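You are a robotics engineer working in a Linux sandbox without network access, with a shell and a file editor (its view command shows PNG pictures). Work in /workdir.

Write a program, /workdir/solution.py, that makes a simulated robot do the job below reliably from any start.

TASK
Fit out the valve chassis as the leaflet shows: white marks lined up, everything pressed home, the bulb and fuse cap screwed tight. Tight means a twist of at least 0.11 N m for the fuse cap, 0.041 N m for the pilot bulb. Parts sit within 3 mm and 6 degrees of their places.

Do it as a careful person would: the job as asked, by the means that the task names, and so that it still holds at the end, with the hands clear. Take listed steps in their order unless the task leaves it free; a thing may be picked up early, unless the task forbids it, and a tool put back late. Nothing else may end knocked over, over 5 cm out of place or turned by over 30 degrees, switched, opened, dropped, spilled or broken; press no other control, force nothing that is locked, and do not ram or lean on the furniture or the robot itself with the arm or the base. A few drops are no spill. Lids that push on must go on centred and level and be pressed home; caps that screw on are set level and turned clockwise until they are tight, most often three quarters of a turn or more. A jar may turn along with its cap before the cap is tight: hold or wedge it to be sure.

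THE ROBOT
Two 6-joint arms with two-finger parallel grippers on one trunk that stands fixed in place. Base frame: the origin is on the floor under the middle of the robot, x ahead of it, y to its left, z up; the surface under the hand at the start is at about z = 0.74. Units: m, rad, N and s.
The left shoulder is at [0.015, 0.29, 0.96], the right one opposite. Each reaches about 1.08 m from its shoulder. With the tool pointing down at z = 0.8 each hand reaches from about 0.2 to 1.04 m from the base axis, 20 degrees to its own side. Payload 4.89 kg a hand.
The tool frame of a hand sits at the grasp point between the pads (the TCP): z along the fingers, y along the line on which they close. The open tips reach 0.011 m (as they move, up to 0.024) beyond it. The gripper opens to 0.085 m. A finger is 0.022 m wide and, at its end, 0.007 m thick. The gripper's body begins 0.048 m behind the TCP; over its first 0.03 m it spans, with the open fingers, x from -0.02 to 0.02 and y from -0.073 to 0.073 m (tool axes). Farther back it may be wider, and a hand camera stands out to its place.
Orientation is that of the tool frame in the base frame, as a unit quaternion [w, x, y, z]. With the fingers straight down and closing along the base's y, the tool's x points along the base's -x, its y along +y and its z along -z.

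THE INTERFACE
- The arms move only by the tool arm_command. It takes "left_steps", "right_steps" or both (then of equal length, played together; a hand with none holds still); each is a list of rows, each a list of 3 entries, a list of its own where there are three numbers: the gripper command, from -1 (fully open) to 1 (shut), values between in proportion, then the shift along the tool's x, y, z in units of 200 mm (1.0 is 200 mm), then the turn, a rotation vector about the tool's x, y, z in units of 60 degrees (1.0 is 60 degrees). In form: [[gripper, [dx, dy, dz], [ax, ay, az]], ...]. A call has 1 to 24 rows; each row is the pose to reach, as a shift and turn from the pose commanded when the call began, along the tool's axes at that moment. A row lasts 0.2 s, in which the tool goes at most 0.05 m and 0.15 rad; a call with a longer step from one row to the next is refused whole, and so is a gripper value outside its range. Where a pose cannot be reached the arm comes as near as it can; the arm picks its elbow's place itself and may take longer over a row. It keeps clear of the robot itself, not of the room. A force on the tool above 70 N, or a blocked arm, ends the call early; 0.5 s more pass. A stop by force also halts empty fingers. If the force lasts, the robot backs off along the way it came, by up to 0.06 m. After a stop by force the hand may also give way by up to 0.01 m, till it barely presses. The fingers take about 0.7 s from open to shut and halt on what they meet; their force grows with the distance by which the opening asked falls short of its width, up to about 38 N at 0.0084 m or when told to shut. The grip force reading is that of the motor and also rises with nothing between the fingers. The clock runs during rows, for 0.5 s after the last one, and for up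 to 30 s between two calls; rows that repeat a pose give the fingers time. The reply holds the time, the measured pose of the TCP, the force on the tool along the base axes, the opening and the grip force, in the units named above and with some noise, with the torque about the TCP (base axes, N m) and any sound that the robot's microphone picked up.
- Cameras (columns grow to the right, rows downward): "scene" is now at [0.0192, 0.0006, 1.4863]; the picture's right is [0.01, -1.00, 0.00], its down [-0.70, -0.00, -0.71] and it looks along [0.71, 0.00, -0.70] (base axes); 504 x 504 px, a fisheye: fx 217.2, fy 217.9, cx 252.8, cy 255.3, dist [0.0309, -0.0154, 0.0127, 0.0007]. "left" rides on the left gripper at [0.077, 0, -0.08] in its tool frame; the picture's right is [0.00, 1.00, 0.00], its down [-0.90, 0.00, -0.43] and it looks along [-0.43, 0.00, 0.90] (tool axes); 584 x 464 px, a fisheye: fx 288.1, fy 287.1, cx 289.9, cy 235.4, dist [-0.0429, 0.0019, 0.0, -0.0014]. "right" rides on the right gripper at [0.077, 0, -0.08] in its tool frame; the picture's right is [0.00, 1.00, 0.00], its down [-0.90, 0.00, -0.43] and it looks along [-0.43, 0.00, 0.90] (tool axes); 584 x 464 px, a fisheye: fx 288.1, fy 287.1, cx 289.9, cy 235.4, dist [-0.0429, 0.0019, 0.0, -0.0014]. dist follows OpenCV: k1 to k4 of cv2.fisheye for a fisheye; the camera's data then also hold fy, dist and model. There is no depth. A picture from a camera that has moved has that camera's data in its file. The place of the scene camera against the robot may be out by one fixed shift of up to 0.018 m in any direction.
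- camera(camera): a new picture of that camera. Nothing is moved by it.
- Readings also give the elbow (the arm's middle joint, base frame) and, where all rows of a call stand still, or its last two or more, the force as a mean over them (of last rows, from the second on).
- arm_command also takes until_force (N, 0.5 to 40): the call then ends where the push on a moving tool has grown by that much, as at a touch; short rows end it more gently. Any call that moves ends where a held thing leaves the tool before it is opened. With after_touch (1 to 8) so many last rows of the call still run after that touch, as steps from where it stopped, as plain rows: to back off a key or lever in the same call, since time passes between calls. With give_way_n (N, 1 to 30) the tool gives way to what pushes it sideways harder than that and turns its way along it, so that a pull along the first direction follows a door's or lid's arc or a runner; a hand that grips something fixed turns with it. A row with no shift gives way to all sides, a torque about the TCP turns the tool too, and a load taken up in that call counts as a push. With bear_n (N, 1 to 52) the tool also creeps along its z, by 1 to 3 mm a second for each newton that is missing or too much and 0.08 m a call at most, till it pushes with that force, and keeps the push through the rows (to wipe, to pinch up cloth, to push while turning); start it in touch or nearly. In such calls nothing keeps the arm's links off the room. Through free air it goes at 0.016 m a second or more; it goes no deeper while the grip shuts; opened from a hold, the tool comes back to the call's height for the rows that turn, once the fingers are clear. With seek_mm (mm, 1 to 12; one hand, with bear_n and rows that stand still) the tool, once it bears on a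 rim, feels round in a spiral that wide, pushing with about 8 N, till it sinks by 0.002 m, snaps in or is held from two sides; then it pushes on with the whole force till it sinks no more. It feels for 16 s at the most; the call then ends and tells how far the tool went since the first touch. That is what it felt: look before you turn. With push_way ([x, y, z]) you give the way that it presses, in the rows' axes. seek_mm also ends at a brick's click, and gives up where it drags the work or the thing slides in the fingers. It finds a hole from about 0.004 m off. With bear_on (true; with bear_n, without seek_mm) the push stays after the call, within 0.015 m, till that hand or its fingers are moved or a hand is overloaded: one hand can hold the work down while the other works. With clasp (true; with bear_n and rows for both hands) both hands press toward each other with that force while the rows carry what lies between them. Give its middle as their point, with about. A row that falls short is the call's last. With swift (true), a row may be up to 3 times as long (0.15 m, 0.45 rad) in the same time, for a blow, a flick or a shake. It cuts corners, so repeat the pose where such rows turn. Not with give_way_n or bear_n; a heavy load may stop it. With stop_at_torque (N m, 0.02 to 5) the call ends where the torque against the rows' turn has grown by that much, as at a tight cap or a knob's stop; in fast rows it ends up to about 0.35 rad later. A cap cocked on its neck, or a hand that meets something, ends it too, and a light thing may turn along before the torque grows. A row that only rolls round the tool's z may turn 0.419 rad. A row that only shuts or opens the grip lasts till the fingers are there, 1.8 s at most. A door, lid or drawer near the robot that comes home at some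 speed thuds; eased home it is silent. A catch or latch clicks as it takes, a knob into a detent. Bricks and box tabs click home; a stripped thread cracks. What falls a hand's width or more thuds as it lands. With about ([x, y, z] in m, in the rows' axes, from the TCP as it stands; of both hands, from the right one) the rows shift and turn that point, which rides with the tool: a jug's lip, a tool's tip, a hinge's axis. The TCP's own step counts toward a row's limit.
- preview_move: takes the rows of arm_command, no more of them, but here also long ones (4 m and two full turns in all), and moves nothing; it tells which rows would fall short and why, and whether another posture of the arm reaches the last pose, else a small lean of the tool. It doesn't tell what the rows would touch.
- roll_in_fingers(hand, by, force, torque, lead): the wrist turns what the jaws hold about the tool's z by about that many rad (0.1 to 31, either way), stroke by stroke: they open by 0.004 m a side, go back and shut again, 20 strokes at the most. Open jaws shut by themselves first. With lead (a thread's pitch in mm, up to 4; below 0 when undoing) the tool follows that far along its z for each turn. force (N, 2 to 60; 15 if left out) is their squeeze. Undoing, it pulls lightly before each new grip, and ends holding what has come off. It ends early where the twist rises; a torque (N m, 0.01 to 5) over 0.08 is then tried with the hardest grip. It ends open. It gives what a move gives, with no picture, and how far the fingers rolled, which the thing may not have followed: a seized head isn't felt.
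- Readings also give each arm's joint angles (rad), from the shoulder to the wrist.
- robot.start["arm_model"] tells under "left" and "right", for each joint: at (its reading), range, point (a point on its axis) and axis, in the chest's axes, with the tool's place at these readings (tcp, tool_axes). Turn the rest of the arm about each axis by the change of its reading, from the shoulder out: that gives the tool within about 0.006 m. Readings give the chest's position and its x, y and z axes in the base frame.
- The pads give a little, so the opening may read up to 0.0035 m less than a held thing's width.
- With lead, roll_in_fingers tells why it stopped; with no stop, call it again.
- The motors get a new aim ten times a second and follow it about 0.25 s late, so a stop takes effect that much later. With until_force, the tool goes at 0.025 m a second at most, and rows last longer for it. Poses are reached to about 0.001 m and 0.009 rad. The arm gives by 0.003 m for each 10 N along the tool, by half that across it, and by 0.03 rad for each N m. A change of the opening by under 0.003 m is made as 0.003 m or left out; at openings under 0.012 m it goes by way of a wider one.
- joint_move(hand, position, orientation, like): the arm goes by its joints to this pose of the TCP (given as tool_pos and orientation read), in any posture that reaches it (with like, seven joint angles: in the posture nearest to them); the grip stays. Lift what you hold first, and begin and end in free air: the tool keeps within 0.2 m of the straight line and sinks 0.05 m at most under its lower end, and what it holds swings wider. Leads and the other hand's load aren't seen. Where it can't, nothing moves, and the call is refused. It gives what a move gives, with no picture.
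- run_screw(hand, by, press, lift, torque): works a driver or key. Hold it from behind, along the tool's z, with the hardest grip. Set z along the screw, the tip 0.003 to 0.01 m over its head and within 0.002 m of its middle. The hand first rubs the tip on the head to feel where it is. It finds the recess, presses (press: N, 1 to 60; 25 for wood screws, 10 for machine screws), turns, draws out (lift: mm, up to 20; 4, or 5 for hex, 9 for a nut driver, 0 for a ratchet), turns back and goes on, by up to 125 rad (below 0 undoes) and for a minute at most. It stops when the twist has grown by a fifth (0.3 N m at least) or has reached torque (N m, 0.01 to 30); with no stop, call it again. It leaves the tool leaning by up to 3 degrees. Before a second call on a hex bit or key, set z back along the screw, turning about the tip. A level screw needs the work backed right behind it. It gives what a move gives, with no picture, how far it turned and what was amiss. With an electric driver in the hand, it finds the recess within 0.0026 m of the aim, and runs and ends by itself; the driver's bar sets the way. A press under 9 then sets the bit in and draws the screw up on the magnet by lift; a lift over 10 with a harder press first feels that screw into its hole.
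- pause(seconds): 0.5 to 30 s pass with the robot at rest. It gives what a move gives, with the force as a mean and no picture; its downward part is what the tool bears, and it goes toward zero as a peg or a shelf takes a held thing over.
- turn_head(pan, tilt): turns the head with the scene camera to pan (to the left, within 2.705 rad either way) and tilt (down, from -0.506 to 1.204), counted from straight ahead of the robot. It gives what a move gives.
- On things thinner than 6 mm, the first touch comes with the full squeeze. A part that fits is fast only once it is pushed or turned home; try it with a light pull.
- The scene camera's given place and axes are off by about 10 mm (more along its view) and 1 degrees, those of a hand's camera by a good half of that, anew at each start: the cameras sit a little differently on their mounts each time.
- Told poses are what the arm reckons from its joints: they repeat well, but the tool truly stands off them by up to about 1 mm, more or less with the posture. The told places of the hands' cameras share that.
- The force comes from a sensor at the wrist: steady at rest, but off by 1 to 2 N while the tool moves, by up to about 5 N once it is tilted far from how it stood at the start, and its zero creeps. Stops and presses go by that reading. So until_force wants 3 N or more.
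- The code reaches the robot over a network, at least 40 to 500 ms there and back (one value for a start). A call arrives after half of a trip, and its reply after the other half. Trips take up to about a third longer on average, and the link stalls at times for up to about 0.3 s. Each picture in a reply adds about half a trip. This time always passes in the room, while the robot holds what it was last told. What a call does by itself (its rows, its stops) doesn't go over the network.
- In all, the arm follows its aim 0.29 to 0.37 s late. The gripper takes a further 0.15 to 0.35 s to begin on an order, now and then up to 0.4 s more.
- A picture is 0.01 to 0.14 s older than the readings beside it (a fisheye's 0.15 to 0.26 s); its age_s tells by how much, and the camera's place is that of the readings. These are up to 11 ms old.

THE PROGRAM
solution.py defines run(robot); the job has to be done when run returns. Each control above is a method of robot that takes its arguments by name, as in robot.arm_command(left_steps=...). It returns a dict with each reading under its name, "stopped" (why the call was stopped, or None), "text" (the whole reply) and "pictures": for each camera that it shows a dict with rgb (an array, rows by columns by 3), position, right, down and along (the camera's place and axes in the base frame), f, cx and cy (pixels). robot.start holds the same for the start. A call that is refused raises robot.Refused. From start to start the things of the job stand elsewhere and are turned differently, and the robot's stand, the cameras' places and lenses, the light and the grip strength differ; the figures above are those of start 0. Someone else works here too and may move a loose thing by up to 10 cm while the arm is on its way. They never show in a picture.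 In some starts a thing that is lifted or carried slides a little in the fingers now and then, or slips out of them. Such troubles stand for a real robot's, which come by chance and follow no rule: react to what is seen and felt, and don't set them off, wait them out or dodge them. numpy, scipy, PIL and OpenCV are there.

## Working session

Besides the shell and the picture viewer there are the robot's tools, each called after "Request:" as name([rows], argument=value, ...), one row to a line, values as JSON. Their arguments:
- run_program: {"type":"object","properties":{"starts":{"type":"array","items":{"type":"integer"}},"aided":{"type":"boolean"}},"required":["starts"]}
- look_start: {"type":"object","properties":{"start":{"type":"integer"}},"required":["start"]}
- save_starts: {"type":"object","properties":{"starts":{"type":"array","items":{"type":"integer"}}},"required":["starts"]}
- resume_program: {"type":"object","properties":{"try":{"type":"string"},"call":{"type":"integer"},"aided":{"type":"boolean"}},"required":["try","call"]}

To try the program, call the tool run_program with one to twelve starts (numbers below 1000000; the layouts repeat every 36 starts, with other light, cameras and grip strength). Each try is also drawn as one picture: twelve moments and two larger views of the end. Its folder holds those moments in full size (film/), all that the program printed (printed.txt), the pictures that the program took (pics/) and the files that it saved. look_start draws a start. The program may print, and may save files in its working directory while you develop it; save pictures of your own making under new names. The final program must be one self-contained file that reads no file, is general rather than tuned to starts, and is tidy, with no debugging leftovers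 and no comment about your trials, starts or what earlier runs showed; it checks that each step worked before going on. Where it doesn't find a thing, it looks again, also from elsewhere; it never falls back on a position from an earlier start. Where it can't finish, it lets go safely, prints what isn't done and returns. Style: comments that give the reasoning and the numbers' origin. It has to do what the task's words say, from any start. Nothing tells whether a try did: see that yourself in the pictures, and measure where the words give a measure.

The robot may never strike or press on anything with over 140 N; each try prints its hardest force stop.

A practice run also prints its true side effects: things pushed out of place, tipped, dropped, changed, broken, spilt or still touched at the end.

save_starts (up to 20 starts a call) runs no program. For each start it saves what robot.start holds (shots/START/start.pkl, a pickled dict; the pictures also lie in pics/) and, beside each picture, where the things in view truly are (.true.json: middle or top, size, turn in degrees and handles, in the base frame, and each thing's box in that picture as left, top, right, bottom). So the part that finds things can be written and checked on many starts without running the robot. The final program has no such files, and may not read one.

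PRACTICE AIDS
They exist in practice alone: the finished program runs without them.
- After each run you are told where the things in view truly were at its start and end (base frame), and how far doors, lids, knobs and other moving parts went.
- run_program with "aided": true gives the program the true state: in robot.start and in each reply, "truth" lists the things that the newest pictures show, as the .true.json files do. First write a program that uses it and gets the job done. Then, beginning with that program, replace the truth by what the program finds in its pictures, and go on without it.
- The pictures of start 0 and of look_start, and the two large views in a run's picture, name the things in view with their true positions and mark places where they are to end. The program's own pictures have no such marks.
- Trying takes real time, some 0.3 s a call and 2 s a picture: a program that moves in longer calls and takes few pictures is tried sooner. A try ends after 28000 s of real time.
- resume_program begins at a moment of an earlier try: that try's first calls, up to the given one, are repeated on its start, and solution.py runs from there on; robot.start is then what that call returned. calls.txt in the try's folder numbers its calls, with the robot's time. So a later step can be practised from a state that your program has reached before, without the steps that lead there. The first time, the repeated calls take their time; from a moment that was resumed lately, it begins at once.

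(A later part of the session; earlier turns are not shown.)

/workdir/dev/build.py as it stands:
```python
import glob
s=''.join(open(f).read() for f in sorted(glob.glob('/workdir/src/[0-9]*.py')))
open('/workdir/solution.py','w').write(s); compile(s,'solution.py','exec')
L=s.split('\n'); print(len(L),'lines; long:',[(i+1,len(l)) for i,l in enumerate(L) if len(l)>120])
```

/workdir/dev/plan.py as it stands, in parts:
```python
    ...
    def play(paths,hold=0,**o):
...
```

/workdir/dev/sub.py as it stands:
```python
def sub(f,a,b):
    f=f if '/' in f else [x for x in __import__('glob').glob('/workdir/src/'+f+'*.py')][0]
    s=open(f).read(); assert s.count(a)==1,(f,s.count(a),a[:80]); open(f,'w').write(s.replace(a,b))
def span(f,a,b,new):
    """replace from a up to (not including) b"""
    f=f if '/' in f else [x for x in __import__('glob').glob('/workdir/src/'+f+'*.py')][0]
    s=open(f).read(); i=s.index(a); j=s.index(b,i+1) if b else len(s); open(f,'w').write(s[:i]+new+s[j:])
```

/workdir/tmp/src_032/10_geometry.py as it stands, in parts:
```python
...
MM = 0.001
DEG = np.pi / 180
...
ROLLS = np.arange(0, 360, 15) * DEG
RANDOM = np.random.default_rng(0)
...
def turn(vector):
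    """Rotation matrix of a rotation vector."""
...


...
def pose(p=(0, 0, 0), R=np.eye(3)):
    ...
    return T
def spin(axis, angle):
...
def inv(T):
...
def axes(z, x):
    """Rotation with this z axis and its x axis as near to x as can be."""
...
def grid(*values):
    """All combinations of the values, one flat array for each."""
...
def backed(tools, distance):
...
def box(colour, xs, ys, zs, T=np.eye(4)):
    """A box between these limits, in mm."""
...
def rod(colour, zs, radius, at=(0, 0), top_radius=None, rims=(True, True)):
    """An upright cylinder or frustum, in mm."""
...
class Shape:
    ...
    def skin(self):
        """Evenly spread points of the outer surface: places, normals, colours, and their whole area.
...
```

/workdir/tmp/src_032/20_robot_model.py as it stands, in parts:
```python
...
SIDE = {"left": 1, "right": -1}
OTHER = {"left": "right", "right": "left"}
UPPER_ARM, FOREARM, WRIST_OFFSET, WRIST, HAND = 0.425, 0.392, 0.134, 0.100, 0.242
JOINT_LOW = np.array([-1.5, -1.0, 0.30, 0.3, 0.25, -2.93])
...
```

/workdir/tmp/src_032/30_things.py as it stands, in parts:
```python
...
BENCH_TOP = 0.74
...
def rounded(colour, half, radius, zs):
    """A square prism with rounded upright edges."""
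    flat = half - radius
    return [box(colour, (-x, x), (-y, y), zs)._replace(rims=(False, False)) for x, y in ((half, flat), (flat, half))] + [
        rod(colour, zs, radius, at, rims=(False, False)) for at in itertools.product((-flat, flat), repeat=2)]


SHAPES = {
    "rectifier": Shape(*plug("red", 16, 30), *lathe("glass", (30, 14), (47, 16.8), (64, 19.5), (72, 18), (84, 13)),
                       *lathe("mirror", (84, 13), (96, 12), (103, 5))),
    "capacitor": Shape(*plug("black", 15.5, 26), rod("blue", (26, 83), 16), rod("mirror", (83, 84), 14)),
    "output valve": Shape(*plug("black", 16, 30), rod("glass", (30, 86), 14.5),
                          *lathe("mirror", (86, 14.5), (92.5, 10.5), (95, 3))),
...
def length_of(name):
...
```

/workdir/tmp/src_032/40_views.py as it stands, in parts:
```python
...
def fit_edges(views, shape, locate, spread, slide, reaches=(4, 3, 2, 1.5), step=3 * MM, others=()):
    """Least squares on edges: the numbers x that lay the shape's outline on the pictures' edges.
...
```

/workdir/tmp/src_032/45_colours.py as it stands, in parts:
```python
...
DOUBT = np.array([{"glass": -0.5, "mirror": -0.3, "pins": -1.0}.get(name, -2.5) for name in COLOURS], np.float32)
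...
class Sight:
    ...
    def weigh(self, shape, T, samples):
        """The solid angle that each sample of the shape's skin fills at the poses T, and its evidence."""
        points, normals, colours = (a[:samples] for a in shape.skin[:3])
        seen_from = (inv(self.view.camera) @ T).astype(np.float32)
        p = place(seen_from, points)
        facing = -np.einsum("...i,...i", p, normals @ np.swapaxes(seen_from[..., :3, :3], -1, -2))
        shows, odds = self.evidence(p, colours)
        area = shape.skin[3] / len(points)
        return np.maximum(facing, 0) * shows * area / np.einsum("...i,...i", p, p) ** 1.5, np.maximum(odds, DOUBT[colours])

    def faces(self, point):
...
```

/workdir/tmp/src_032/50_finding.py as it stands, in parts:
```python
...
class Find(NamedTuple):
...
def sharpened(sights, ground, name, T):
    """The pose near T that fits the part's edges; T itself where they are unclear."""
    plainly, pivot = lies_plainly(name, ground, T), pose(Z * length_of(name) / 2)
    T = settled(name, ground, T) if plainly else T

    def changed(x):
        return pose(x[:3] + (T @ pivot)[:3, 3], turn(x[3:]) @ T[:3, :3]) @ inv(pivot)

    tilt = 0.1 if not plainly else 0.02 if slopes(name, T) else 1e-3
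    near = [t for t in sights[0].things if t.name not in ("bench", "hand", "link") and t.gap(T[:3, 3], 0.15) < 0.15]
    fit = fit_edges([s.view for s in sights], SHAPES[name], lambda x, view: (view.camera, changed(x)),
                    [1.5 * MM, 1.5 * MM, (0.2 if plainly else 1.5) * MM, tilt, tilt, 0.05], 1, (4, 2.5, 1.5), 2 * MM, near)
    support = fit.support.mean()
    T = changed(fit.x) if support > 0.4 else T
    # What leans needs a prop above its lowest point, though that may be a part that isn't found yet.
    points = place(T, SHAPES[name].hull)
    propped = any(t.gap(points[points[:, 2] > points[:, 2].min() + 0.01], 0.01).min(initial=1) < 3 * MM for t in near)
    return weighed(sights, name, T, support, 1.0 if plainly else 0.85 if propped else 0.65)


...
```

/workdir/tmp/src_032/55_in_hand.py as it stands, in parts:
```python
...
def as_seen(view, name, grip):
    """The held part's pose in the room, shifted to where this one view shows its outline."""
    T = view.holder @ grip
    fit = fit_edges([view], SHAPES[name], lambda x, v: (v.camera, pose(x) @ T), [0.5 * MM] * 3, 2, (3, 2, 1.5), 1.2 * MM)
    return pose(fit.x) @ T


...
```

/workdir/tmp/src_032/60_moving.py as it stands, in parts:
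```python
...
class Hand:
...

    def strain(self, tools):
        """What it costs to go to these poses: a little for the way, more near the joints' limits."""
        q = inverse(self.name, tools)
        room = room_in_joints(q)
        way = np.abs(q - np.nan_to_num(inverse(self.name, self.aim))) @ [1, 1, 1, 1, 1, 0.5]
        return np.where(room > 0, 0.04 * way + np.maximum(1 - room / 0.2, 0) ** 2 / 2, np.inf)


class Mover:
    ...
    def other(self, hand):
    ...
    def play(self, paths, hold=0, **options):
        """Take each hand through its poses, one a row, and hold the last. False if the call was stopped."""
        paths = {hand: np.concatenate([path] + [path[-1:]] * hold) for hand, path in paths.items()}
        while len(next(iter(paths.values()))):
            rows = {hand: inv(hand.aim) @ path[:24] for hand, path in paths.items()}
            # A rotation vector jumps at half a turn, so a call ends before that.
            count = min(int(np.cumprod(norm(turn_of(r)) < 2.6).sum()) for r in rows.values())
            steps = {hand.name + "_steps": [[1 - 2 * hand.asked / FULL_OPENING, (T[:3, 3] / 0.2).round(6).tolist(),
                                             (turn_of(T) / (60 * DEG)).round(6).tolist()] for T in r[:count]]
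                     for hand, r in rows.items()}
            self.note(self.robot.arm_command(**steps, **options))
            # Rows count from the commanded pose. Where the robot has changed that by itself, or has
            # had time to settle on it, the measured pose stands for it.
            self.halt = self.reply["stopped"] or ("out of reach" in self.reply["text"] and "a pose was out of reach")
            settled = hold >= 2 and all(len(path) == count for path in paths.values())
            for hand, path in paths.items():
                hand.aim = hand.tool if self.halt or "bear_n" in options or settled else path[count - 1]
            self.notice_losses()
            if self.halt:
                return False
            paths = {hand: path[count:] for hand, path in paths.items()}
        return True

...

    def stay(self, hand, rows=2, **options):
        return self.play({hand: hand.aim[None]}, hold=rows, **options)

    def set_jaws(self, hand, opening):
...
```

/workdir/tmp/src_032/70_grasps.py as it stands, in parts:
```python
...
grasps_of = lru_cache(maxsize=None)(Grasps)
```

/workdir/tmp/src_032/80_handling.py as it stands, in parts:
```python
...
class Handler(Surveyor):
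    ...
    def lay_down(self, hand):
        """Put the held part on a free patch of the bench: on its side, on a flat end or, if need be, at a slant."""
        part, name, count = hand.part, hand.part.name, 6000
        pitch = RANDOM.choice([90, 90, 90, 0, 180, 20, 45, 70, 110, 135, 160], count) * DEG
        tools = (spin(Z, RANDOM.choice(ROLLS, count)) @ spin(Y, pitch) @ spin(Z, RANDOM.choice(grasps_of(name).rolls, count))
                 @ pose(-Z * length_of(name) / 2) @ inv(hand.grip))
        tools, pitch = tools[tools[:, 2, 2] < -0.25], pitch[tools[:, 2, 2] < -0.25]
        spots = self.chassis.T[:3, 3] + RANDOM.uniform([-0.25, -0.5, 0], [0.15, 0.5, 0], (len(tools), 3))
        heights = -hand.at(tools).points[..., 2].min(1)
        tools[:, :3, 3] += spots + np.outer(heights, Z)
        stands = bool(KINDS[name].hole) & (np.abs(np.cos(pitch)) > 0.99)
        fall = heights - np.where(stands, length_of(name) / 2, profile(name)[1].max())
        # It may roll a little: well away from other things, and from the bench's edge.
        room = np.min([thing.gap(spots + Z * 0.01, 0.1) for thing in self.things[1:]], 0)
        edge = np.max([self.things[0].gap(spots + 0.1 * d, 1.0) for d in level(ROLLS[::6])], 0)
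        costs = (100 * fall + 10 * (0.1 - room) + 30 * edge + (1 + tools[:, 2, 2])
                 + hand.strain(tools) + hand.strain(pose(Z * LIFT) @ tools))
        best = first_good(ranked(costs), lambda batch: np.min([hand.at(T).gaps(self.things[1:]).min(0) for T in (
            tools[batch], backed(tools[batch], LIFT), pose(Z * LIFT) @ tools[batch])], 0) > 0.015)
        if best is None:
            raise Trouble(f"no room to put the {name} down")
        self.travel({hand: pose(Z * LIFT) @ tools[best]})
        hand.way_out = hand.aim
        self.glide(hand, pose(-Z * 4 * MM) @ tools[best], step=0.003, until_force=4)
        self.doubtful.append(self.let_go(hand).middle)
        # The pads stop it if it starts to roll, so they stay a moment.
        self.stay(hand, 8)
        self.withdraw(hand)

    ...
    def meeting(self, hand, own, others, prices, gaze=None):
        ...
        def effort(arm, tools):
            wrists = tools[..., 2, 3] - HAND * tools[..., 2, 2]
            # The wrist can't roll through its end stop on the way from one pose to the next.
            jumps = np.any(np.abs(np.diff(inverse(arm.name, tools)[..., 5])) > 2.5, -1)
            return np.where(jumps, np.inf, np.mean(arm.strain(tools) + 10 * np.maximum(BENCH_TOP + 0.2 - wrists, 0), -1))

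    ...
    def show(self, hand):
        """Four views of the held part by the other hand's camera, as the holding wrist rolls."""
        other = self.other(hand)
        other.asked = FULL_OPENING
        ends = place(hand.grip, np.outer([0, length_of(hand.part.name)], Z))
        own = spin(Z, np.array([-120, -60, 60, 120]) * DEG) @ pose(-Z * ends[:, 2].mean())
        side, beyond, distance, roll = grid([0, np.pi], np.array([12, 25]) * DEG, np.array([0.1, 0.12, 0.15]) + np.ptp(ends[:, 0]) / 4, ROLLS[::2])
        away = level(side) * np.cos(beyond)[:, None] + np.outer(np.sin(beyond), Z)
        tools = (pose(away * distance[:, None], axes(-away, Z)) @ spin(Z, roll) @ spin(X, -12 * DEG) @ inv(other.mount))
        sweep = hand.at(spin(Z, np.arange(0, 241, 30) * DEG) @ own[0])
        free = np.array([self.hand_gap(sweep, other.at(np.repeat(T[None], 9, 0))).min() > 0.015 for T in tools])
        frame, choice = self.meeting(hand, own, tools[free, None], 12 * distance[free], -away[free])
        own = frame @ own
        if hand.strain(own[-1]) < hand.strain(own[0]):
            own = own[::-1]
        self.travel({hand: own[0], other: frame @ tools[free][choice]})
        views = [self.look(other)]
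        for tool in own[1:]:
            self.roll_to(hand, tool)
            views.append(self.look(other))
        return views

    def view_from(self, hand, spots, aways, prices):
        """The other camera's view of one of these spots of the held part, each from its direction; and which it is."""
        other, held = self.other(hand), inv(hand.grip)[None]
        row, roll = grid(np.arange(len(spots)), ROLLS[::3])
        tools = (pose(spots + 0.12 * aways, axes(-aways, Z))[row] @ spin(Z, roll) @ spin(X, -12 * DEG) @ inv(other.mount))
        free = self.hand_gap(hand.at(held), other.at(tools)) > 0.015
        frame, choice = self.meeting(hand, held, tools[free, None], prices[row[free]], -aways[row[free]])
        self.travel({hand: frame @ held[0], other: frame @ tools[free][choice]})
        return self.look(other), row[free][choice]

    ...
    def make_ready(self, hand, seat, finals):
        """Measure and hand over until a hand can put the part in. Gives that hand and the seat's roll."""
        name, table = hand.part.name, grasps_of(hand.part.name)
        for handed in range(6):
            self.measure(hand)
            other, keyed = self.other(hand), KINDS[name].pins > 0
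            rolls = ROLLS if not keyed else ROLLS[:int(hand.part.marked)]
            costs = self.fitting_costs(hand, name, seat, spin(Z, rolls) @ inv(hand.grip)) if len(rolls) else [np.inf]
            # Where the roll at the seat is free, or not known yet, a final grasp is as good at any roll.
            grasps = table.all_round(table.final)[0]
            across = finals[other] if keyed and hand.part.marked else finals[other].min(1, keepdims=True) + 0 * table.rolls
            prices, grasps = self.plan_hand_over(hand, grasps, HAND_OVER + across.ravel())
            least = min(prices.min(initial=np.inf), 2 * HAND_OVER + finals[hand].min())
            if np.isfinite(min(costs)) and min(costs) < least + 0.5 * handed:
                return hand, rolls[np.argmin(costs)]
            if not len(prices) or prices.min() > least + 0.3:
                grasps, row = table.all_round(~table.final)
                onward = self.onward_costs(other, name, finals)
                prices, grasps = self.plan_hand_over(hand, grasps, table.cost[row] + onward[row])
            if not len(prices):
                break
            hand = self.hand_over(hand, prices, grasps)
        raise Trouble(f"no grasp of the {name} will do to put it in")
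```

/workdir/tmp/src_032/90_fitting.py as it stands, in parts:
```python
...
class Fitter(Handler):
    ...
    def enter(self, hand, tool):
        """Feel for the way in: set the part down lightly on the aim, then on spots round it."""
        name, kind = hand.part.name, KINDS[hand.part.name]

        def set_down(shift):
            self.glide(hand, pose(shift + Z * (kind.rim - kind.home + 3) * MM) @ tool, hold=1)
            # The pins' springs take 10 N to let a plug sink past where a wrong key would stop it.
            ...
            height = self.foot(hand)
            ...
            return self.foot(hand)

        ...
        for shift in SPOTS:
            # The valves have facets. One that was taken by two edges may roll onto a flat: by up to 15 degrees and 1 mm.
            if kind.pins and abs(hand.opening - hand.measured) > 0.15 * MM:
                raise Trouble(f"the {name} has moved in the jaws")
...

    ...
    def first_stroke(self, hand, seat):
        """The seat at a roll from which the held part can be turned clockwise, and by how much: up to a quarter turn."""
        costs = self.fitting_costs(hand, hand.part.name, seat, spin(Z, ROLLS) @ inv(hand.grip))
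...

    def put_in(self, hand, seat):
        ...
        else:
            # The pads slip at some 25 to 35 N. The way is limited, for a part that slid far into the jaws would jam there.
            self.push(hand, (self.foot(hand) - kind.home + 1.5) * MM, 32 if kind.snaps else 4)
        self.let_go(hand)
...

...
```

```bash
cd /workdir; python3 - <<'E'
import sys; sys.path.insert(0,'dev')
from sub import *
sub('20','OTHER = {"left": "right", "right": "left"}\n','')
sub('30','''    return [box(colour, (-x, x), (-y, y), zs)._replace(rims=(False, False)) for x, y in ((half, flat), (flat, half))] + [
        rod(colour, zs, radius, at, rims=(False, False)) for at in itertools.product((-flat, flat), repeat=2)]
''','''    cross = [box(colour, (-x, x), (-y, y), zs) for x, y in ((half, flat), (flat, half))]
    corners = [rod(colour, zs, radius, at) for at in itertools.product((-flat, flat), repeat=2)]
    return [solid._replace(rims=(False, False)) for solid in cross + corners]
''')
sub('45','''        area = shape.skin[3] / len(points)
        return np.maximum(facing, 0) * shows * area / np.einsum("...i,...i", p, p) ** 1.5, np.maximum(odds, DOUBT[colours])
''','''        areas = np.maximum(facing, 0) * shows * (shape.skin[3] / len(points))
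        return areas / np.einsum("...i,...i", p, p) ** 1.5, np.maximum(odds, DOUBT[colours])
''')
sub('50','''    fit = fit_edges([s.view for s in sights], SHAPES[name], lambda x, view: (view.camera, changed(x)),
                    [1.5 * MM, 1.5 * MM, (0.2 if plainly else 1.5) * MM, tilt, tilt, 0.05], 1, (4, 2.5, 1.5), 2 * MM, near)
''','''    spread = [1.5 * MM, 1.5 * MM, (0.2 if plainly else 1.5) * MM, tilt, tilt, 0.05]
    fit = fit_edges([s.view for s in sights], SHAPES[name], lambda x, view: (view.camera, changed(x)),
                    spread, 1, (4, 2.5, 1.5), 2 * MM, near)
''')
sub('55','''lambda x, v: (v.camera, pose(x) @ T), [0.5 * MM] * 3, 2, (3, 2, 1.5), 1.2 * MM)''','''lambda x, v: (v.camera, pose(x) @ T),
                    [0.5 * MM] * 3, 2, (3, 2, 1.5), 1.2 * MM)''')
sub('80','''        part, name, count = hand.part, hand.part.name, 6000
''','''        name, count = hand.part.name, 6000
''')
sub('80','''        tools = (spin(Z, RANDOM.choice(ROLLS, count)) @ spin(Y, pitch) @ spin(Z, RANDOM.choice(grasps_of(name).rolls, count))
                 @ pose(-Z * length_of(name) / 2) @ inv(hand.grip))
''','''        heading, roll = RANDOM.choice(ROLLS, count), RANDOM.choice(grasps_of(name).rolls, count)
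        tools = spin(Z, heading) @ spin(Y, pitch) @ spin(Z, roll) @ pose(-Z * length_of(name) / 2) @ inv(hand.grip)
''')
sub('80','''            wrists = tools[..., 2, 3] - HAND * tools[..., 2, 2]
''','''            too_low = np.maximum(BENCH_TOP + 0.2 - backed(tools, HAND)[..., 2, 3], 0)
''')
sub('80','''np.mean(arm.strain(tools) + 10 * np.maximum(BENCH_TOP + 0.2 - wrists, 0), -1))''','''np.mean(arm.strain(tools) + 10 * too_low, -1))''')
sub('80','''        side, beyond, distance, roll = grid([0, np.pi], np.array([12, 25]) * DEG, np.array([0.1, 0.12, 0.15]) + np.ptp(ends[:, 0]) / 4, ROLLS[::2])
''','''        distances = np.array([0.1, 0.12, 0.15]) + np.ptp(ends[:, 0]) / 4
        side, beyond, distance, roll = grid([0, np.pi], np.array([12, 25]) * DEG, distances, ROLLS[::2])
''')
sub('80','''        tools = (pose(away * distance[:, None], axes(-away, Z)) @ spin(Z, roll) @ spin(X, -12 * DEG) @ inv(other.mount))
''','''        tools = other.eyeing(away * distance[:, None], away, roll)
''')
sub('80','''        tools = (pose(spots + 0.12 * aways, axes(-aways, Z))[row] @ spin(Z, roll) @ spin(X, -12 * DEG) @ inv(other.mount))
''','''        tools = other.eyeing((spots + 0.12 * aways)[row], aways[row], roll)
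''')
sub('60','''    def strain(self, tools):''','''    def eyeing(self, eyes, aways, rolls):
        """Tool poses whose camera looks from the eyes back along these directions, over its own fingers."""
        return pose(eyes, axes(-aways, Z)) @ spin(Z, rolls) @ spin(X, -12 * DEG) @ inv(self.mount)

    def strain(self, tools):''')
sub('80','''            across = finals[other] if keyed and hand.part.marked else finals[other].min(1, keepdims=True) + 0 * table.rolls
''','''            across = finals[other]
            if not (keyed and hand.part.marked):
                across = np.broadcast_to(across.min(1, keepdims=True), across.shape)
''')
sub('90','''            # The valves have facets. One that was taken by two edges may roll onto a flat: by up to 15 degrees and 1 mm.
''','''            # The valves have facets. One that was taken by two edges may roll onto a flat, by up to 15 degrees.
''')
sub('90','''"""The seat at a roll from which the held part can be turned clockwise, and by how much: up to a quarter turn."""''','''"""The seat at a roll from which the held part can be turned clockwise, and how far: up to a quarter turn."""''')
sub('90','''            # The pads slip at some 25 to 35 N. The way is limited, for a part that slid far into the jaws would jam there.
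''','''            # The pads slip at some 25 to 35 N. The way is limited, for a part that slid far into the jaws would jam.
''')
sub('60','''hand.tool if self.halt or "bear_n" in options or settled else''','''hand.tool if self.halt or settled else''')
sub('60','''    def stay(self, hand, rows=2, **options):
        return self.play({hand: hand.aim[None]}, hold=rows, **options)
''','''    def stay(self, hand, rows):
        self.play({hand: hand.aim[None]}, hold=rows)
''')
E
python3 dev/build.py; export OMP_NUM_THREADS=1 OPENBLAS_NUM_THREADS=1; time python3 dev/plan.py tmp/st/0003.pkl | tail -2; cat dev/stub.py; cat dev/core.py; ls runs/024_start2; tail -3 runs/024_start1/calls.txt
```

```text
2638 lines; long: []
0003.pkl L1.5 L1.2 L1.2 L1.3 L1.8 L1.7 L1.7 L1.2 L1.3 R1.2 R1.2 R1.2 R3.0 (1.8/0 1.8/0) L0.7 R1.6 R2.0 (1.7/0 1.7/2) R0.4 R1.7 L0.2 28s
import sys; sys.path.insert(0,'/workdir/dev')
from harness import *
def run(robot): dev_run(robot)
"""Dev: load src/*.py into this namespace, plus drawing helpers."""
import glob as _g, pickle, json, time, sys
for _f in sorted(_g.glob('/workdir/src/[0-9]*.py')): exec(compile(open(_f).read(),_f,'exec'))
np.set_printoptions(suppress=True,linewidth=200,precision=3)
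def wrap(angle): return (angle + np.pi) % (2 * np.pi) - np.pi
def save(fn,rgb): cv2.imwrite(fn,np.ascontiguousarray(rgb[...,::-1]))
def tile(ims,n):
    ims=list(ims)
    while len(ims)%n: ims.append(ims[0]*0)
    return np.vstack([np.hstack(ims[i:i+n]) for i in range(0,len(ims),n)])
MOUNT0=pose([0.077,0,-0.08],np.array([[0,1,0],[-0.9025,0,-0.4307],[-0.4307,0,0.9025]]).T); MOUNT0[:3,:3]=turn(turn_of(MOUNT0))
CAL0={'left':np.array([-0.0047,0.0004,0.0029,-0.0112,0.002,0.0024]),'right':np.array([0.0077,0.003,-0.011,0.0008,0.0045,0.0075])}
def mount(x): return pose(MOUNT0[:3,3]+x[:3],turn(x[3:6])@MOUNT0[:3,:3])
def oldview(p,x=np.zeros(6)):
    h=p['hand']; body=[Thing('hand',gripper(p['w'][k]),p['T'][k]) for k in SIDE]
    v=View(p,h,p['T'][h],mount(x),body); v.p=p; return v
def draw(v,things,zoom=2,hide=(),step=0.002,centre=None,size=None,gain=1.0,vis=True):
    im=np.clip(cv2.resize(v.rgb,None,fx=zoom,fy=zoom,interpolation=cv2.INTER_CUBIC).astype(float)*gain,0,255).astype(np.uint8)
    for t in things:
        eye=(inv(t.T)@v.camera)[:3,3]; P=place(t.T,np.vstack([s.outline(eye,step)[0] for s in t.shape.solids]))
        if vis: P=P[unhidden(v.camera[:3,3],P,things,hide)]
        uv=np.rint((v.pixels(place(inv(v.camera),P))+0.5)*zoom-0.5).astype(int)
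        ok=(uv>=0).all(1)&(uv[:,0]<im.shape[1])&(uv[:,1]<im.shape[0]); im[uv[ok,1],uv[ok,0]]=(0,255,0)
    if centre is not None:
        c=(v.pixels(place(inv(v.camera),np.array([centre])))[0]*zoom).astype(int); w,h=size
        im=np.pad(im,((h,h),(w,w),(0,0))); c=np.clip(c,0,[im.shape[1]-2*w,im.shape[0]-2*h]); im=im[c[1]+h-h//2:c[1]+2*h-h//2,c[0]+w-w//2:c[0]+2*w-w//2]
    return im
X0=np.array([-5.217,0.912,3.809,-7.931,3.313,1.719,6.843,2.866,-11.157,0.536,7.803,6.857])*1e-3
def view0(p): return oldview(p,X0[:6] if p['hand']=='left' else X0[6:])
def plane(v,o,ex,ey,w,h,res,tick=0.01):
    a,b=np.meshgrid((np.arange(w)-w/2)*res,(np.arange(h)-h/2)*res); P=np.asarray(o)+a[...,None]*ex+b[...,None]*ey
    im=v.sample(v.pixels((P-v.camera[:3,3])@v.camera[:3,:3])).astype(np.uint8)
    for k in range(-60,61):
        x=int(w/2+k*tick/res); y=int(h/2+k*tick/res); n=10 if k%5==0 else 4
        if 0<=x<w: im[:n,x]=im[-n:,x]=im[h//2-n//2:h//2+n//2,x]=(255,255,0)
        if 0<=y<h: im[y,:n]=im[y,-n:]=im[y,w//2-n//2:w//2+n//2]=(255,255,0)
    return im
calls.txt
film
film.png
log.txt
pics
printed.txt
rec
solution.py
1265 2578.7 s arm_command
1266 2578.9 s camera
1267 2582.2 s arm_command
real	0m28.799s
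user	0m28.024s
sys	0m0.652s
```

Request:
run_program(starts=[36,40,44,48,51,52])

```text
start 36: the program ran to its end; ended at 2617 s after 1372 calls; force stops 0; side effects: none; picture: runs/033_start36/film.png
truly, at the start (base frame, m): valve chassis middle [0.783, -0.07, 0.787], turned -90.0 degrees; long fuse middle [0.707, -0.318, 0.76], turned -90.0 degrees; rectifier valve middle [0.944, 0.36, 0.758], turned 177.0 degrees; smoothing capacitor middle [0.656, 0.335, 0.755], turned 133.0 degrees; output valve middle [0.624, 0.24, 0.755], turned 124.0 degrees; output valve middle [0.926, -0.069, 0.755], turned 142.0 degrees; small valve middle [0.761, 0.385, 0.754], turned -72.0 degrees; small valve middle [0.623, 0.14, 0.754], turned -70.0 degrees; small valve middle [0.617, 0.042, 0.754], turned 48.0 degrees; coil module middle [0.925, 0.229, 0.756], turned 70.0 degrees; coil module middle [0.932, 0.096, 0.756], turned 123.0 degrees; screening can middle [0.644, -0.154, 0.759], turned -68.0 degrees; screening can middle [0.65, -0.355, 0.759], turned 72.0 degrees; screening can middle [0.709, -0.439, 0.775], turned -14.0 degrees; pilot bulb middle [0.756, -0.265, 0.746], turned -2.0 degrees; bulb hood middle [0.896, -0.35, 0.75], turned 179.0 degrees
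truly, at the end (base frame, m): valve chassis middle [0.783, -0.07, 0.787], turned -90.0 degrees; rectifier valve middle [0.849, -0.008, 0.832], turned -90.0 degrees; smoothing capacitor middle [0.849, -0.07, 0.823], turned -88.0 degrees; output valve middle [0.849, -0.132, 0.828], turned -90.0 degrees; output valve middle [0.849, -0.194, 0.828], turned -90.0 degrees; coil module middle [0.783, -0.008, 0.819], turned -90.0 degrees; coil module middle [0.783, -0.132, 0.819], turned -91.0 degrees; screening can middle [0.783, -0.194, 0.821], turned 42.0 degrees; screening can middle [0.783, -0.07, 0.821], turned -75.0 degrees; screening can middle [0.783, 0.054, 0.821], turned 0.0 degrees; fuse cap middle [0.717, 0.058, 0.804], turned -5.0 degrees; bulb hood middle [0.717, -0.002, 0.802], turned -26.0 degrees; small knob middle [0.717, -0.07, 0.793], turned 60.0 degrees; small knob middle [0.717, -0.132, 0.793], turned 12.0 degrees; tuning knob middle [0.717, -0.194, 0.793], turned 75.0 degrees; fittings holder middle [0.773, -0.38, 0.748], turned -90.0 degrees
capacitor: the capacitor left the right hand
output valve: the output valve has moved in the jaws
output valve: the output valve has moved in the jaws
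output valve: the output valve has moved in the jaws
coil: the coil stopped +3.8 mm from its seat's rim
coil: the coil left the right hand

start 40: the program ran to its end; ended at 2685 s after 1213 calls; force stops 0; side effects: none; picture: runs/033_start40/film.png
truly, at the start (base frame, m): valve chassis middle [0.683, -0.07, 0.787], turned -90.0 degrees; long fuse middle [0.59, -0.307, 0.76], turned -88.0 degrees; rectifier valve middle [0.835, 0.097, 0.758], turned 56.0 degrees; smoothing capacitor middle [0.56, 0.304, 0.756], turned 11.0 degrees; output valve middle [0.852, 0.287, 0.755], turned -128.0 degrees; output valve middle [0.525, 0.232, 0.755], turned 52.0 degrees; small valve middle [0.644, 0.407, 0.754], turned 48.0 degrees; small valve middle [0.841, -0.069, 0.754], turned 122.0 degrees; small valve middle [0.535, 0.054, 0.754], turned 11.0 degrees; coil module middle [0.74, 0.37, 0.76], turned 82.0 degrees; coil module middle [0.552, 0.41, 0.756], turned 95.0 degrees; screening can middle [0.604, -0.365, 0.775], turned 166.0 degrees; screening can middle [0.824, -0.281, 0.759], turned 135.0 degrees; screening can middle [0.802, -0.417, 0.759], turned 103.0 degrees; pilot bulb middle [0.721, -0.57, 0.746], turned 100.0 degrees; fuse cap middle [0.536, -0.082, 0.75], turned 161.0 degrees
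truly, at the end (base frame, m): valve chassis middle [0.683, -0.07, 0.787], turned -90.0 degrees; rectifier valve middle [0.749, -0.008, 0.832], turned -89.0 degrees; smoothing capacitor middle [0.749, -0.07, 0.823], turned -90.0 degrees; output valve middle [0.749, -0.132, 0.828], turned -90.0 degrees; output valve middle [0.749, -0.194, 0.828], turned -90.0 degrees; coil module middle [0.683, -0.008, 0.819], turned -90.0 degrees; coil module middle [0.683, -0.132, 0.819], turned -90.0 degrees; screening can middle [0.683, -0.07, 0.821], turned 30.0 degrees; screening can middle [0.683, -0.194, 0.821], turned -77.0 degrees; screening can middle [0.683, 0.054, 0.821], turned 31.0 degrees; fuse cap middle [0.617, 0.058, 0.804], turned 51.0 degrees; bulb hood middle [0.617, -0.002, 0.802], turned -74.0 degrees; small knob middle [0.617, -0.07, 0.793], turned 99.0 degrees; small knob middle [0.617, -0.132, 0.793], turned 122.0 degrees; tuning knob middle [0.617, -0.194, 0.793], turned -15.0 degrees; fittings holder middle [0.658, -0.367, 0.748], turned -88.0 degrees

start 44: the program ran to its end; ended at 2417 s after 1184 calls; force stops 0; side effects: none; picture: runs/033_start44/film.png
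truly, at the start (base frame, m): valve chassis middle [0.66, -0.067, 0.787], turned -100.0 degrees; long fuse middle [0.589, -0.32, 0.76], turned -103.0 degrees; rectifier valve middle [0.78, 0.275, 0.758], turned -87.0 degrees; smoothing capacitor middle [0.485, 0.177, 0.756], turned 9.0 degrees; output valve middle [0.774, 0.181, 0.755], turned -58.0 degrees; output valve middle [0.485, -0.038, 0.755], turned 56.0 degrees; small valve middle [0.638, 0.373, 0.754], turned -11.0 degrees; small valve middle [0.465, 0.281, 0.754], turned -99.0 degrees; small valve middle [0.746, 0.376, 0.754], turned -124.0 degrees; coil module middle [0.517, 0.369, 0.756], turned -1.0 degrees; coil module middle [0.477, 0.091, 0.756], turned 10.0 degrees; screening can middle [0.608, -0.529, 0.758], turned -139.0 degrees; screening can middle [0.567, -0.486, 0.771], turned -92.0 degrees; screening can middle [0.424, -0.456, 0.759], turned 23.0 degrees; pilot bulb middle [0.435, -0.305, 0.746], turned 51.0 degrees; fuse cap middle [0.73, -0.481, 0.75], turned -170.0 degrees
truly, at the end (base frame, m): valve chassis middle [0.659, -0.067, 0.787], turned -99.0 degrees; rectifier valve middle [0.735, -0.017, 0.832], turned -100.0 degrees; smoothing capacitor middle [0.725, -0.078, 0.823], turned -101.0 degrees; output valve middle [0.704, -0.2, 0.828], turned -100.0 degrees; output valve middle [0.714, -0.139, 0.828], turned -100.0 degrees; coil module middle [0.649, -0.128, 0.819], turned -100.0 degrees; coil module middle [0.67, -0.006, 0.819], turned -99.0 degrees; screening can middle [0.639, -0.189, 0.821], turned 21.0 degrees; screening can middle [0.659, -0.067, 0.821], turned -116.0 degrees; screening can middle [0.68, 0.055, 0.821], turned 11.0 degrees; fuse cap middle [0.615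, 0.07, 0.804], turned -142.0 degrees; bulb hood middle [0.605, 0.011, 0.802], turned -19.0 degrees; small knob middle [0.584, -0.117, 0.793], turned 67.0 degrees; small knob middle [0.594, -0.056, 0.793], turned 94.0 degrees; tuning knob middle [0.574, -0.178, 0.793], turned 37.0 degrees; fittings holder middle [0.639, -0.396, 0.748], turned -103.0 degrees
can: from close by, the can lies otherwise than it seemed to

start 48: the program ran to its end; ended at 2451 s after 1170 calls; force stops 0; side effects: none; picture: runs/033_start48/film.png
truly, at the start (base frame, m): valve chassis middle [0.683, -0.02, 0.787], turned -90.0 degrees; long fuse middle [0.608, -0.273, 0.76], turned -90.0 degrees; rectifier valve middle [0.807, 0.274, 0.76], turned 50.0 degrees; smoothing capacitor middle [0.546, 0.211, 0.76], turned -174.0 degrees; output valve middle [0.547, 0.406, 0.755], turned -90.0 degrees; output valve middle [0.857, 0.416, 0.755], turned 5.0 degrees; small valve middle [0.929, 0.299, 0.754], turned 73.0 degrees; small valve middle [0.505, 0.303, 0.754], turned -173.0 degrees; small valve middle [0.774, 0.496, 0.754], turned 83.0 degrees; coil module middle [0.515, 0.041, 0.756], turned -124.0 degrees; coil module middle [0.847, 0.169, 0.756], turned -116.0 degrees; screening can middle [0.813, -0.388, 0.759], turned 107.0 degrees; screening can middle [0.515, -0.286, 0.759], turned -93.0 degrees; screening can middle [0.537, -0.201, 0.759], turned 174.0 degrees; pilot bulb middle [0.851, -0.223, 0.746], turned 6.0 degrees; fuse cap middle [0.511, -0.382, 0.75], turned 80.0 degrees
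truly, at the end (base frame, m): valve chassis middle [0.683, -0.02, 0.787], turned -90.0 degrees; rectifier valve middle [0.749, 0.042, 0.833], turned -90.0 degrees; smoothing capacitor middle [0.749, -0.02, 0.823], turned -90.0 degrees; output valve middle [0.749, -0.082, 0.828], turned -90.0 degrees; output valve middle [0.749, -0.144, 0.828], turned -91.0 degrees; coil module middle [0.683, 0.042, 0.819], turned -90.0 degrees; coil module middle [0.683, -0.082, 0.819], turned -90.0 degrees; screening can middle [0.683, 0.104, 0.821], turned 31.0 degrees; screening can middle [0.683, -0.02, 0.821], turned 13.0 degrees; screening can middle [0.683, -0.144, 0.821], turned -47.0 degrees; fuse cap middle [0.617, 0.108, 0.804], turned 108.0 degrees; bulb hood middle [0.617, 0.048, 0.802], turned 30.0 degrees; small knob middle [0.617, -0.082, 0.793], turned 41.0 degrees; small knob middle [0.617, -0.02, 0.793], turned 44.0 degrees; tuning knob middle [0.617, -0.144, 0.793], turned 165.0 degrees; fittings holder middle [0.674, -0.335, 0.748], turned -90.0 degrees

start 51: the program ran to its end; ended at 2485 s after 1248 calls; force stops 1, the hardest at 70 N; side effects: none; picture: runs/033_start51/film.png
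truly, at the start (base frame, m): valve chassis middle [0.733, -0.07, 0.787], turned -90.0 degrees; long fuse middle [0.657, -0.318, 0.76], turned -90.0 degrees; rectifier valve middle [0.593, 0.109, 0.758], turned -80.0 degrees; smoothing capacitor middle [0.584, 0.305, 0.756], turned -83.0 degrees; output valve middle [0.731, 0.418, 0.755], turned -2.0 degrees; output valve middle [0.881, -0.116, 0.755], turned -38.0 degrees; small valve middle [0.902, 0.34, 0.754], turned -125.0 degrees; small valve middle [0.642, 0.388, 0.754], turned 118.0 degrees; small valve middle [0.587, 0.205, 0.754], turned -179.0 degrees; coil module middle [0.569, -0.039, 0.756], turned -78.0 degrees; coil module middle [0.87, 0.136, 0.756], turned -41.0 degrees; screening can middle [0.876, -0.318, 0.759], turned -76.0 degrees; screening can middle [0.741, -0.523, 0.759], turned 23.0 degrees; screening can middle [0.597, -0.422, 0.767], turned -133.0 degrees; pilot bulb middle [0.589, -0.231, 0.746], turned 50.0 degrees; fuse cap middle [0.558, -0.372, 0.75], turned 131.0 degrees
truly, at the end (base frame, m): valve chassis middle [0.733, -0.07, 0.787], turned -90.0 degrees; rectifier valve middle [0.798, -0.008, 0.833], turned -89.0 degrees; smoothing capacitor middle [0.799, -0.07, 0.823], turned -91.0 degrees; output valve middle [0.799, -0.132, 0.828], turned -90.0 degrees; output valve middle [0.799, -0.194, 0.828], turned -90.0 degrees; coil module middle [0.733, -0.132, 0.819], turned -90.0 degrees; coil module middle [0.733, -0.008, 0.82], turned -89.0 degrees; screening can middle [0.733, -0.194, 0.821], turned 105.0 degrees; screening can middle [0.732, 0.054, 0.821], turned 59.0 degrees; screening can middle [0.733, -0.07, 0.821], turned -31.0 degrees; fuse cap middle [0.666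, 0.058, 0.804], turned 114.0 degrees; bulb hood middle [0.667, -0.002, 0.802], turned 66.0 degrees; small knob middle [0.667, -0.132, 0.793], turned 101.0 degrees; small knob middle [0.667, -0.07, 0.793], turned -123.0 degrees; tuning knob middle [0.667, -0.194, 0.793], turned 175.0 degrees; fittings holder middle [0.723, -0.38, 0.748], turned -90.0 degrees
small valve: the small valve has moved in the jaws
small valve: the small valve didn't find its way in
small valve: the small valve stopped +2.0 mm from its seat's rim

start 52: the program ran to its end; ended at 2659 s after 1238 calls; force stops 0; side effects: none; picture: runs/033_start52/film.png
truly, at the start (base frame, m): valve chassis middle [0.64, -0.002, 0.787], turned -81.0 degrees; long fuse middle [0.557, -0.268, 0.76], turned -90.0 degrees; rectifier valve middle [0.854, 0.301, 0.758], turned -152.0 degrees; smoothing capacitor middle [0.651, 0.422, 0.756], turned -114.0 degrees; output valve middle [0.552, 0.486, 0.755], turned 104.0 degrees; output valve middle [0.479, 0.237, 0.755], turned 9.0 degrees; small valve middle [0.472, 0.349, 0.754], turned 111.0 degrees; small valve middle [0.482, -0.028, 0.754], turned -1.0 degrees; small valve middle [0.525, 0.395, 0.754], turned -99.0 degrees; coil module middle [0.76, 0.33, 0.756], turned 95.0 degrees; coil module middle [0.453, 0.112, 0.756], turned 67.0 degrees; screening can middle [0.695, -0.465, 0.759], turned -153.0 degrees; screening can middle [0.67, -0.266, 0.775], turned 140.0 degrees; screening can middle [0.591, -0.357, 0.775], turned -70.0 degrees; pilot bulb middle [0.554, -0.208, 0.746], turned -44.0 degrees; fuse cap middle [0.77, -0.316, 0.75], turned -27.0 degrees
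truly, at the end (base frame, m): valve chassis middle [0.64, -0.002, 0.787], turned -81.0 degrees; rectifier valve middle [0.696, 0.069, 0.832], turned -81.0 degrees; smoothing capacitor middle [0.705, 0.008, 0.823], turned -82.0 degrees; output valve middle [0.715, -0.053, 0.828], turned -81.0 degrees; output valve middle [0.724, -0.114, 0.828], turned -82.0 degrees; coil module middle [0.65, -0.063, 0.819], turned -81.0 degrees; coil module middle [0.631, 0.059, 0.819], turned -81.0 degrees; screening can middle [0.659, -0.125, 0.821], turned -61.0 degrees; screening can middle [0.621, 0.121, 0.821], turned -66.0 degrees; screening can middle [0.64, -0.002, 0.821], turned -140.0 degrees; fuse cap middle [0.555, 0.115, 0.804], turned -130.0 degrees; bulb hood middle [0.564, 0.055, 0.802], turned -148.0 degrees; small knob middle [0.575, -0.012, 0.793], turned -34.0 degrees; small knob middle [0.584, -0.073, 0.793], turned 113.0 degrees; tuning knob middle [0.593, -0.135, 0.793], turned 100.0 degrees; fittings holder middle [0.623, -0.33, 0.748], turned -90.0 degrees
can: the can isn't where it was seen
fuse: the fuse isn't where it was seen
fuse cap: the fuse cap didn't find its way in
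```

```bash
cd /workdir; cp solution.py tmp/solution_033.py; cp -r src tmp/src_033
ls runs/033_start51; head -5 runs/033_start51/calls.txt; grep -v -E "arm_command$|camera$" runs/033_start51/calls.txt | head -40; ls runs/033_start51/pics | wc -l; ls runs/033_start51/pics | head -5; df -h /workdir | tail -1; du -sh runs
```

```text
calls.txt
film
film.png
pics
printed.txt
solution.py
1 2.6 s arm_command
2 2.8 s camera
3 3.0 s camera
4 10.3 s arm_command
5 11.9 s arm_command
897 1693.5 s roll_in_fingers
900 1705.7 s roll_in_fingers
903 1717.9 s roll_in_fingers
906 1730.1 s roll_in_fingers
909 1742.2 s roll_in_fingers
912 1754.6 s roll_in_fingers
915 1772.0 s roll_in_fingers
918 1788.2 s roll_in_fingers
1068 2089.2 s roll_in_fingers
1071 2101.1 s roll_in_fingers
1074 2113.4 s roll_in_fingers
1077 2125.6 s roll_in_fingers
1080 2137.8 s roll_in_fingers
1083 2150.2 s roll_in_fingers
1086 2169.6 s roll_in_fingers
1089 2186.2 s roll_in_fingers
486
000_left.json
000_left.png
000_right.json
000_right.png
000_scene.json
/dev/vda        252G  9.0G   73G  12% /
7.5G	runs
```

View /workdir/runs/033_start51/film.png

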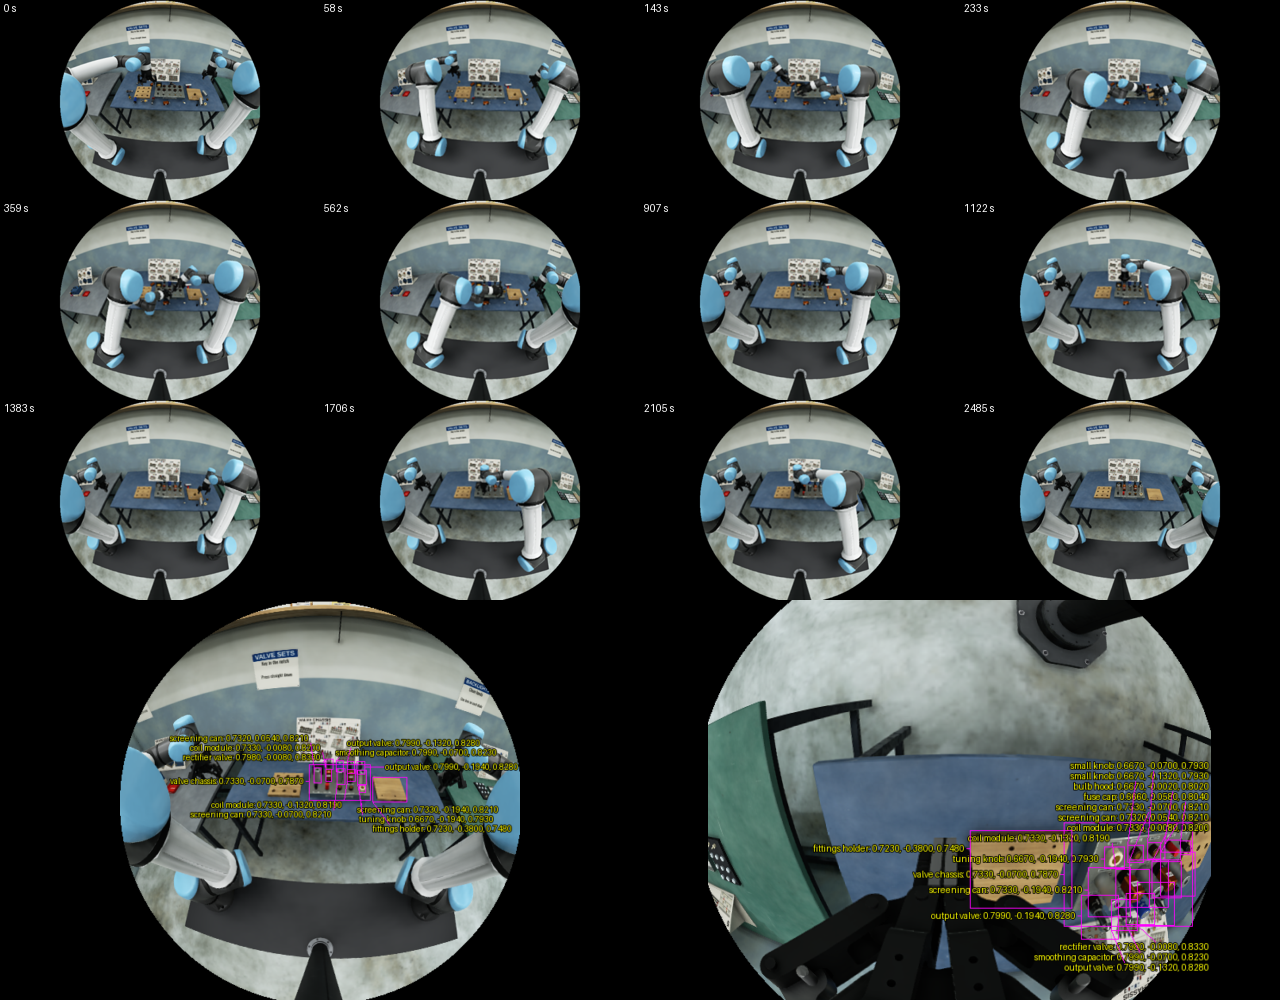

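```bash
cd /workdir; python3 - <<'E'
L=[l.split() for l in open('runs/033_start51/calls.txt')]
t=0;o=[]
for l in L:
    d=float(l[1])-t;t=float(l[1]); k=l[3]
    o.append((int(l[0]),d,k))
# print runs between cameras that are long sequences of arm commands
run=[]
for n,d,k in o+[(0,0,'camera')]:
    if k=='camera':
        if len(run)>12: print(run[0][0],' '.join('%.1f%s'%(d,'' if k=='arm_command' else k[0]) for _,d,k in run))
        run=[]
    else: run.append((n,d,k))
E
```

```text
90 2.4 1.4 1.3 4.6 1.2 1.2 1.3 1.2 1.2 1.4 1.2 1.2 1.3 1.2 1.4 1.6 2.0 1.4 4.2 1.2 3.8
147 2.7 1.4 1.2 4.2 1.3 1.2 1.2 1.2 1.3 1.2 1.2 1.2 1.3 1.2 1.2 1.3 1.4 1.7 1.5 4.2 1.2 5.1
205 2.4 1.5 1.2 4.2 1.3 1.2 1.2 1.2 1.3 1.2 1.2 1.3 1.2 1.2 1.2 1.5 1.7 1.4 4.4 1.2 5.7
263 2.4 1.4 1.3 4.5 1.3 1.2 1.3 1.2 1.2 1.2 1.3 1.2 1.2 1.3 1.2 1.2 1.4 1.5 2.3 5.1 4.3 1.3 4.6
338 2.4 1.5 1.2 4.4 1.2 1.2 1.3 1.2 1.2 1.3 1.2 1.2 1.2 1.3 1.4 1.5 1.7 1.5 4.3 1.2 5.0
396 2.4 1.5 1.2 4.3 1.3 1.2 1.2 1.2 1.3 1.2 1.2 1.3 1.2 1.2 1.4 1.5 1.8 1.4 4.4 1.2 4.4
454 2.5 1.4 1.2 2.3 1.2 2.4 1.2 2.2 1.3 2.3 1.2 2.3 1.2 2.3 1.3 2.2 1.3 2.2 1.3 2.2 1.2 2.3 1.2 2.3 1.3 2.3 1.2 2.3 1.2 6.4 1.5
497 2.5 1.4 1.2 2.3 1.2 2.2 1.3 2.3 1.3 2.3 1.2 2.3 1.3 6.7 1.2
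525 2.4 1.4 1.2 4.3 1.2 1.2 1.2 1.3 1.2 1.2 1.3 1.2 1.2 1.2 1.5 1.2 1.8 1.5 4.3 1.2 5.5
582 2.4 1.5 1.2 4.4 1.2 1.2 1.2 1.2 1.3 1.2 1.2 1.3 1.2 1.5 1.4 1.8 1.5 4.1 1.3 4.7
638 2.5 1.5 1.2 2.9 1.3 1.2 1.2 1.2 1.3 1.2 1.2 1.2 1.3 1.2 1.2 1.3 1.2 1.2 1.2 1.2 1.3 1.2 1.2 1.3 1.2 1.2 1.2 1.3 1.2 2.3 1.3 1.8 1.5 3.9 1.2 1.2 1.3 1.2 1.2 1.3 1.2 1.2 1.3 1.2 1.2 1.1 1.2 1.3 5.3
725 5.0 1.5 1.2 4.8 1.2 1.2 1.3 1.3 1.2 1.2 1.3 1.2 1.4 1.5 2.5 1.4 4.4 1.3 6.4
782 5.0 1.4 1.2 4.5 1.2 1.2 1.3 1.2 1.2 1.3 1.2 1.2 1.2 1.3 1.2 1.3 1.4 1.9 1.4 4.4 1.2 5.6
843 5.1 1.4 1.2 5.1 1.2 1.3 1.2 1.2 1.3 1.2 1.2 1.3 1.2 1.2 1.2 1.5 1.4 2.3 5.0 4.4 1.2 6.2
885 2.5 1.4 1.2 2.5 1.2 2.5 4.2 1.8 1.3 3.8 2.6 1.5 8.2r 2.5 1.4 8.3r 2.5 1.4 8.3r 2.4 1.5 8.3r 2.4 1.4 8.3r 2.4 1.5 8.5r 2.5 1.4 13.5r 1.6 1.5 13.1r 1.3 1.9 1.5 4.2 1.2 6.1
944 2.5 1.4 1.2 5.6 1.5 1.2 1.3 1.2 1.4 1.3 1.7 1.5 4.4 1.2 8.1
999 3.2 1.4 1.3 3.7 1.2 1.2 1.3 1.2 1.2 1.3 1.2 1.2 1.3 1.2 1.3 1.2 1.4 1.3 1.9 1.5 4.0 1.2 1.3 1.2 1.2 1.2 1.3 1.2 1.2 1.3 1.2 1.2 1.2 7.3
1056 2.9 1.4 1.3 2.0 1.2 2.4 4.3 1.4 1.2 3.6 2.6 1.4 8.3r 2.2 1.5 8.2r 2.3 1.4 8.6r 2.2 1.4 8.6r 2.2 1.5 8.5r 2.3 1.4 8.7r 2.2 1.4 15.8r 2.2 1.5 12.9r 1.2 1.8 1.4 4.2 1.2 8.4
1119 2.5 1.4 1.3 2.0 1.3 1.2 1.3 1.2 1.2 1.3 1.2 1.2 1.3 1.2 1.2 1.3 1.2 1.2 1.5 1.2 2.3 1.4 4.4 1.2 6.8
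1167 2.4 1.5 1.2 3.9 1.3 1.2 1.3 1.2 1.2 1.4 1.2 1.2 1.2 1.5 1.2 2.2 1.5 4.1 1.2 6.3
1210 2.5 1.4 1.2 2.6 1.3 1.2 1.2 1.3 1.2 1.2 1.2 1.3 1.2 1.2 1.2 1.3 1.2 1.2 1.2 1.3 1.2 1.4 1.3 2.1 1.4 4.0 1.3 1.2 1.2 1.2 1.3 1.2 1.2 1.3 1.2 1.2 1.2 1.3 3.2
```

```bash
cd /workdir; cp dev/stub.py solution.py; rm -rf runs/02[5-9]_*/pics runs/03[01]_*/pics
```

```text
(no output)
```

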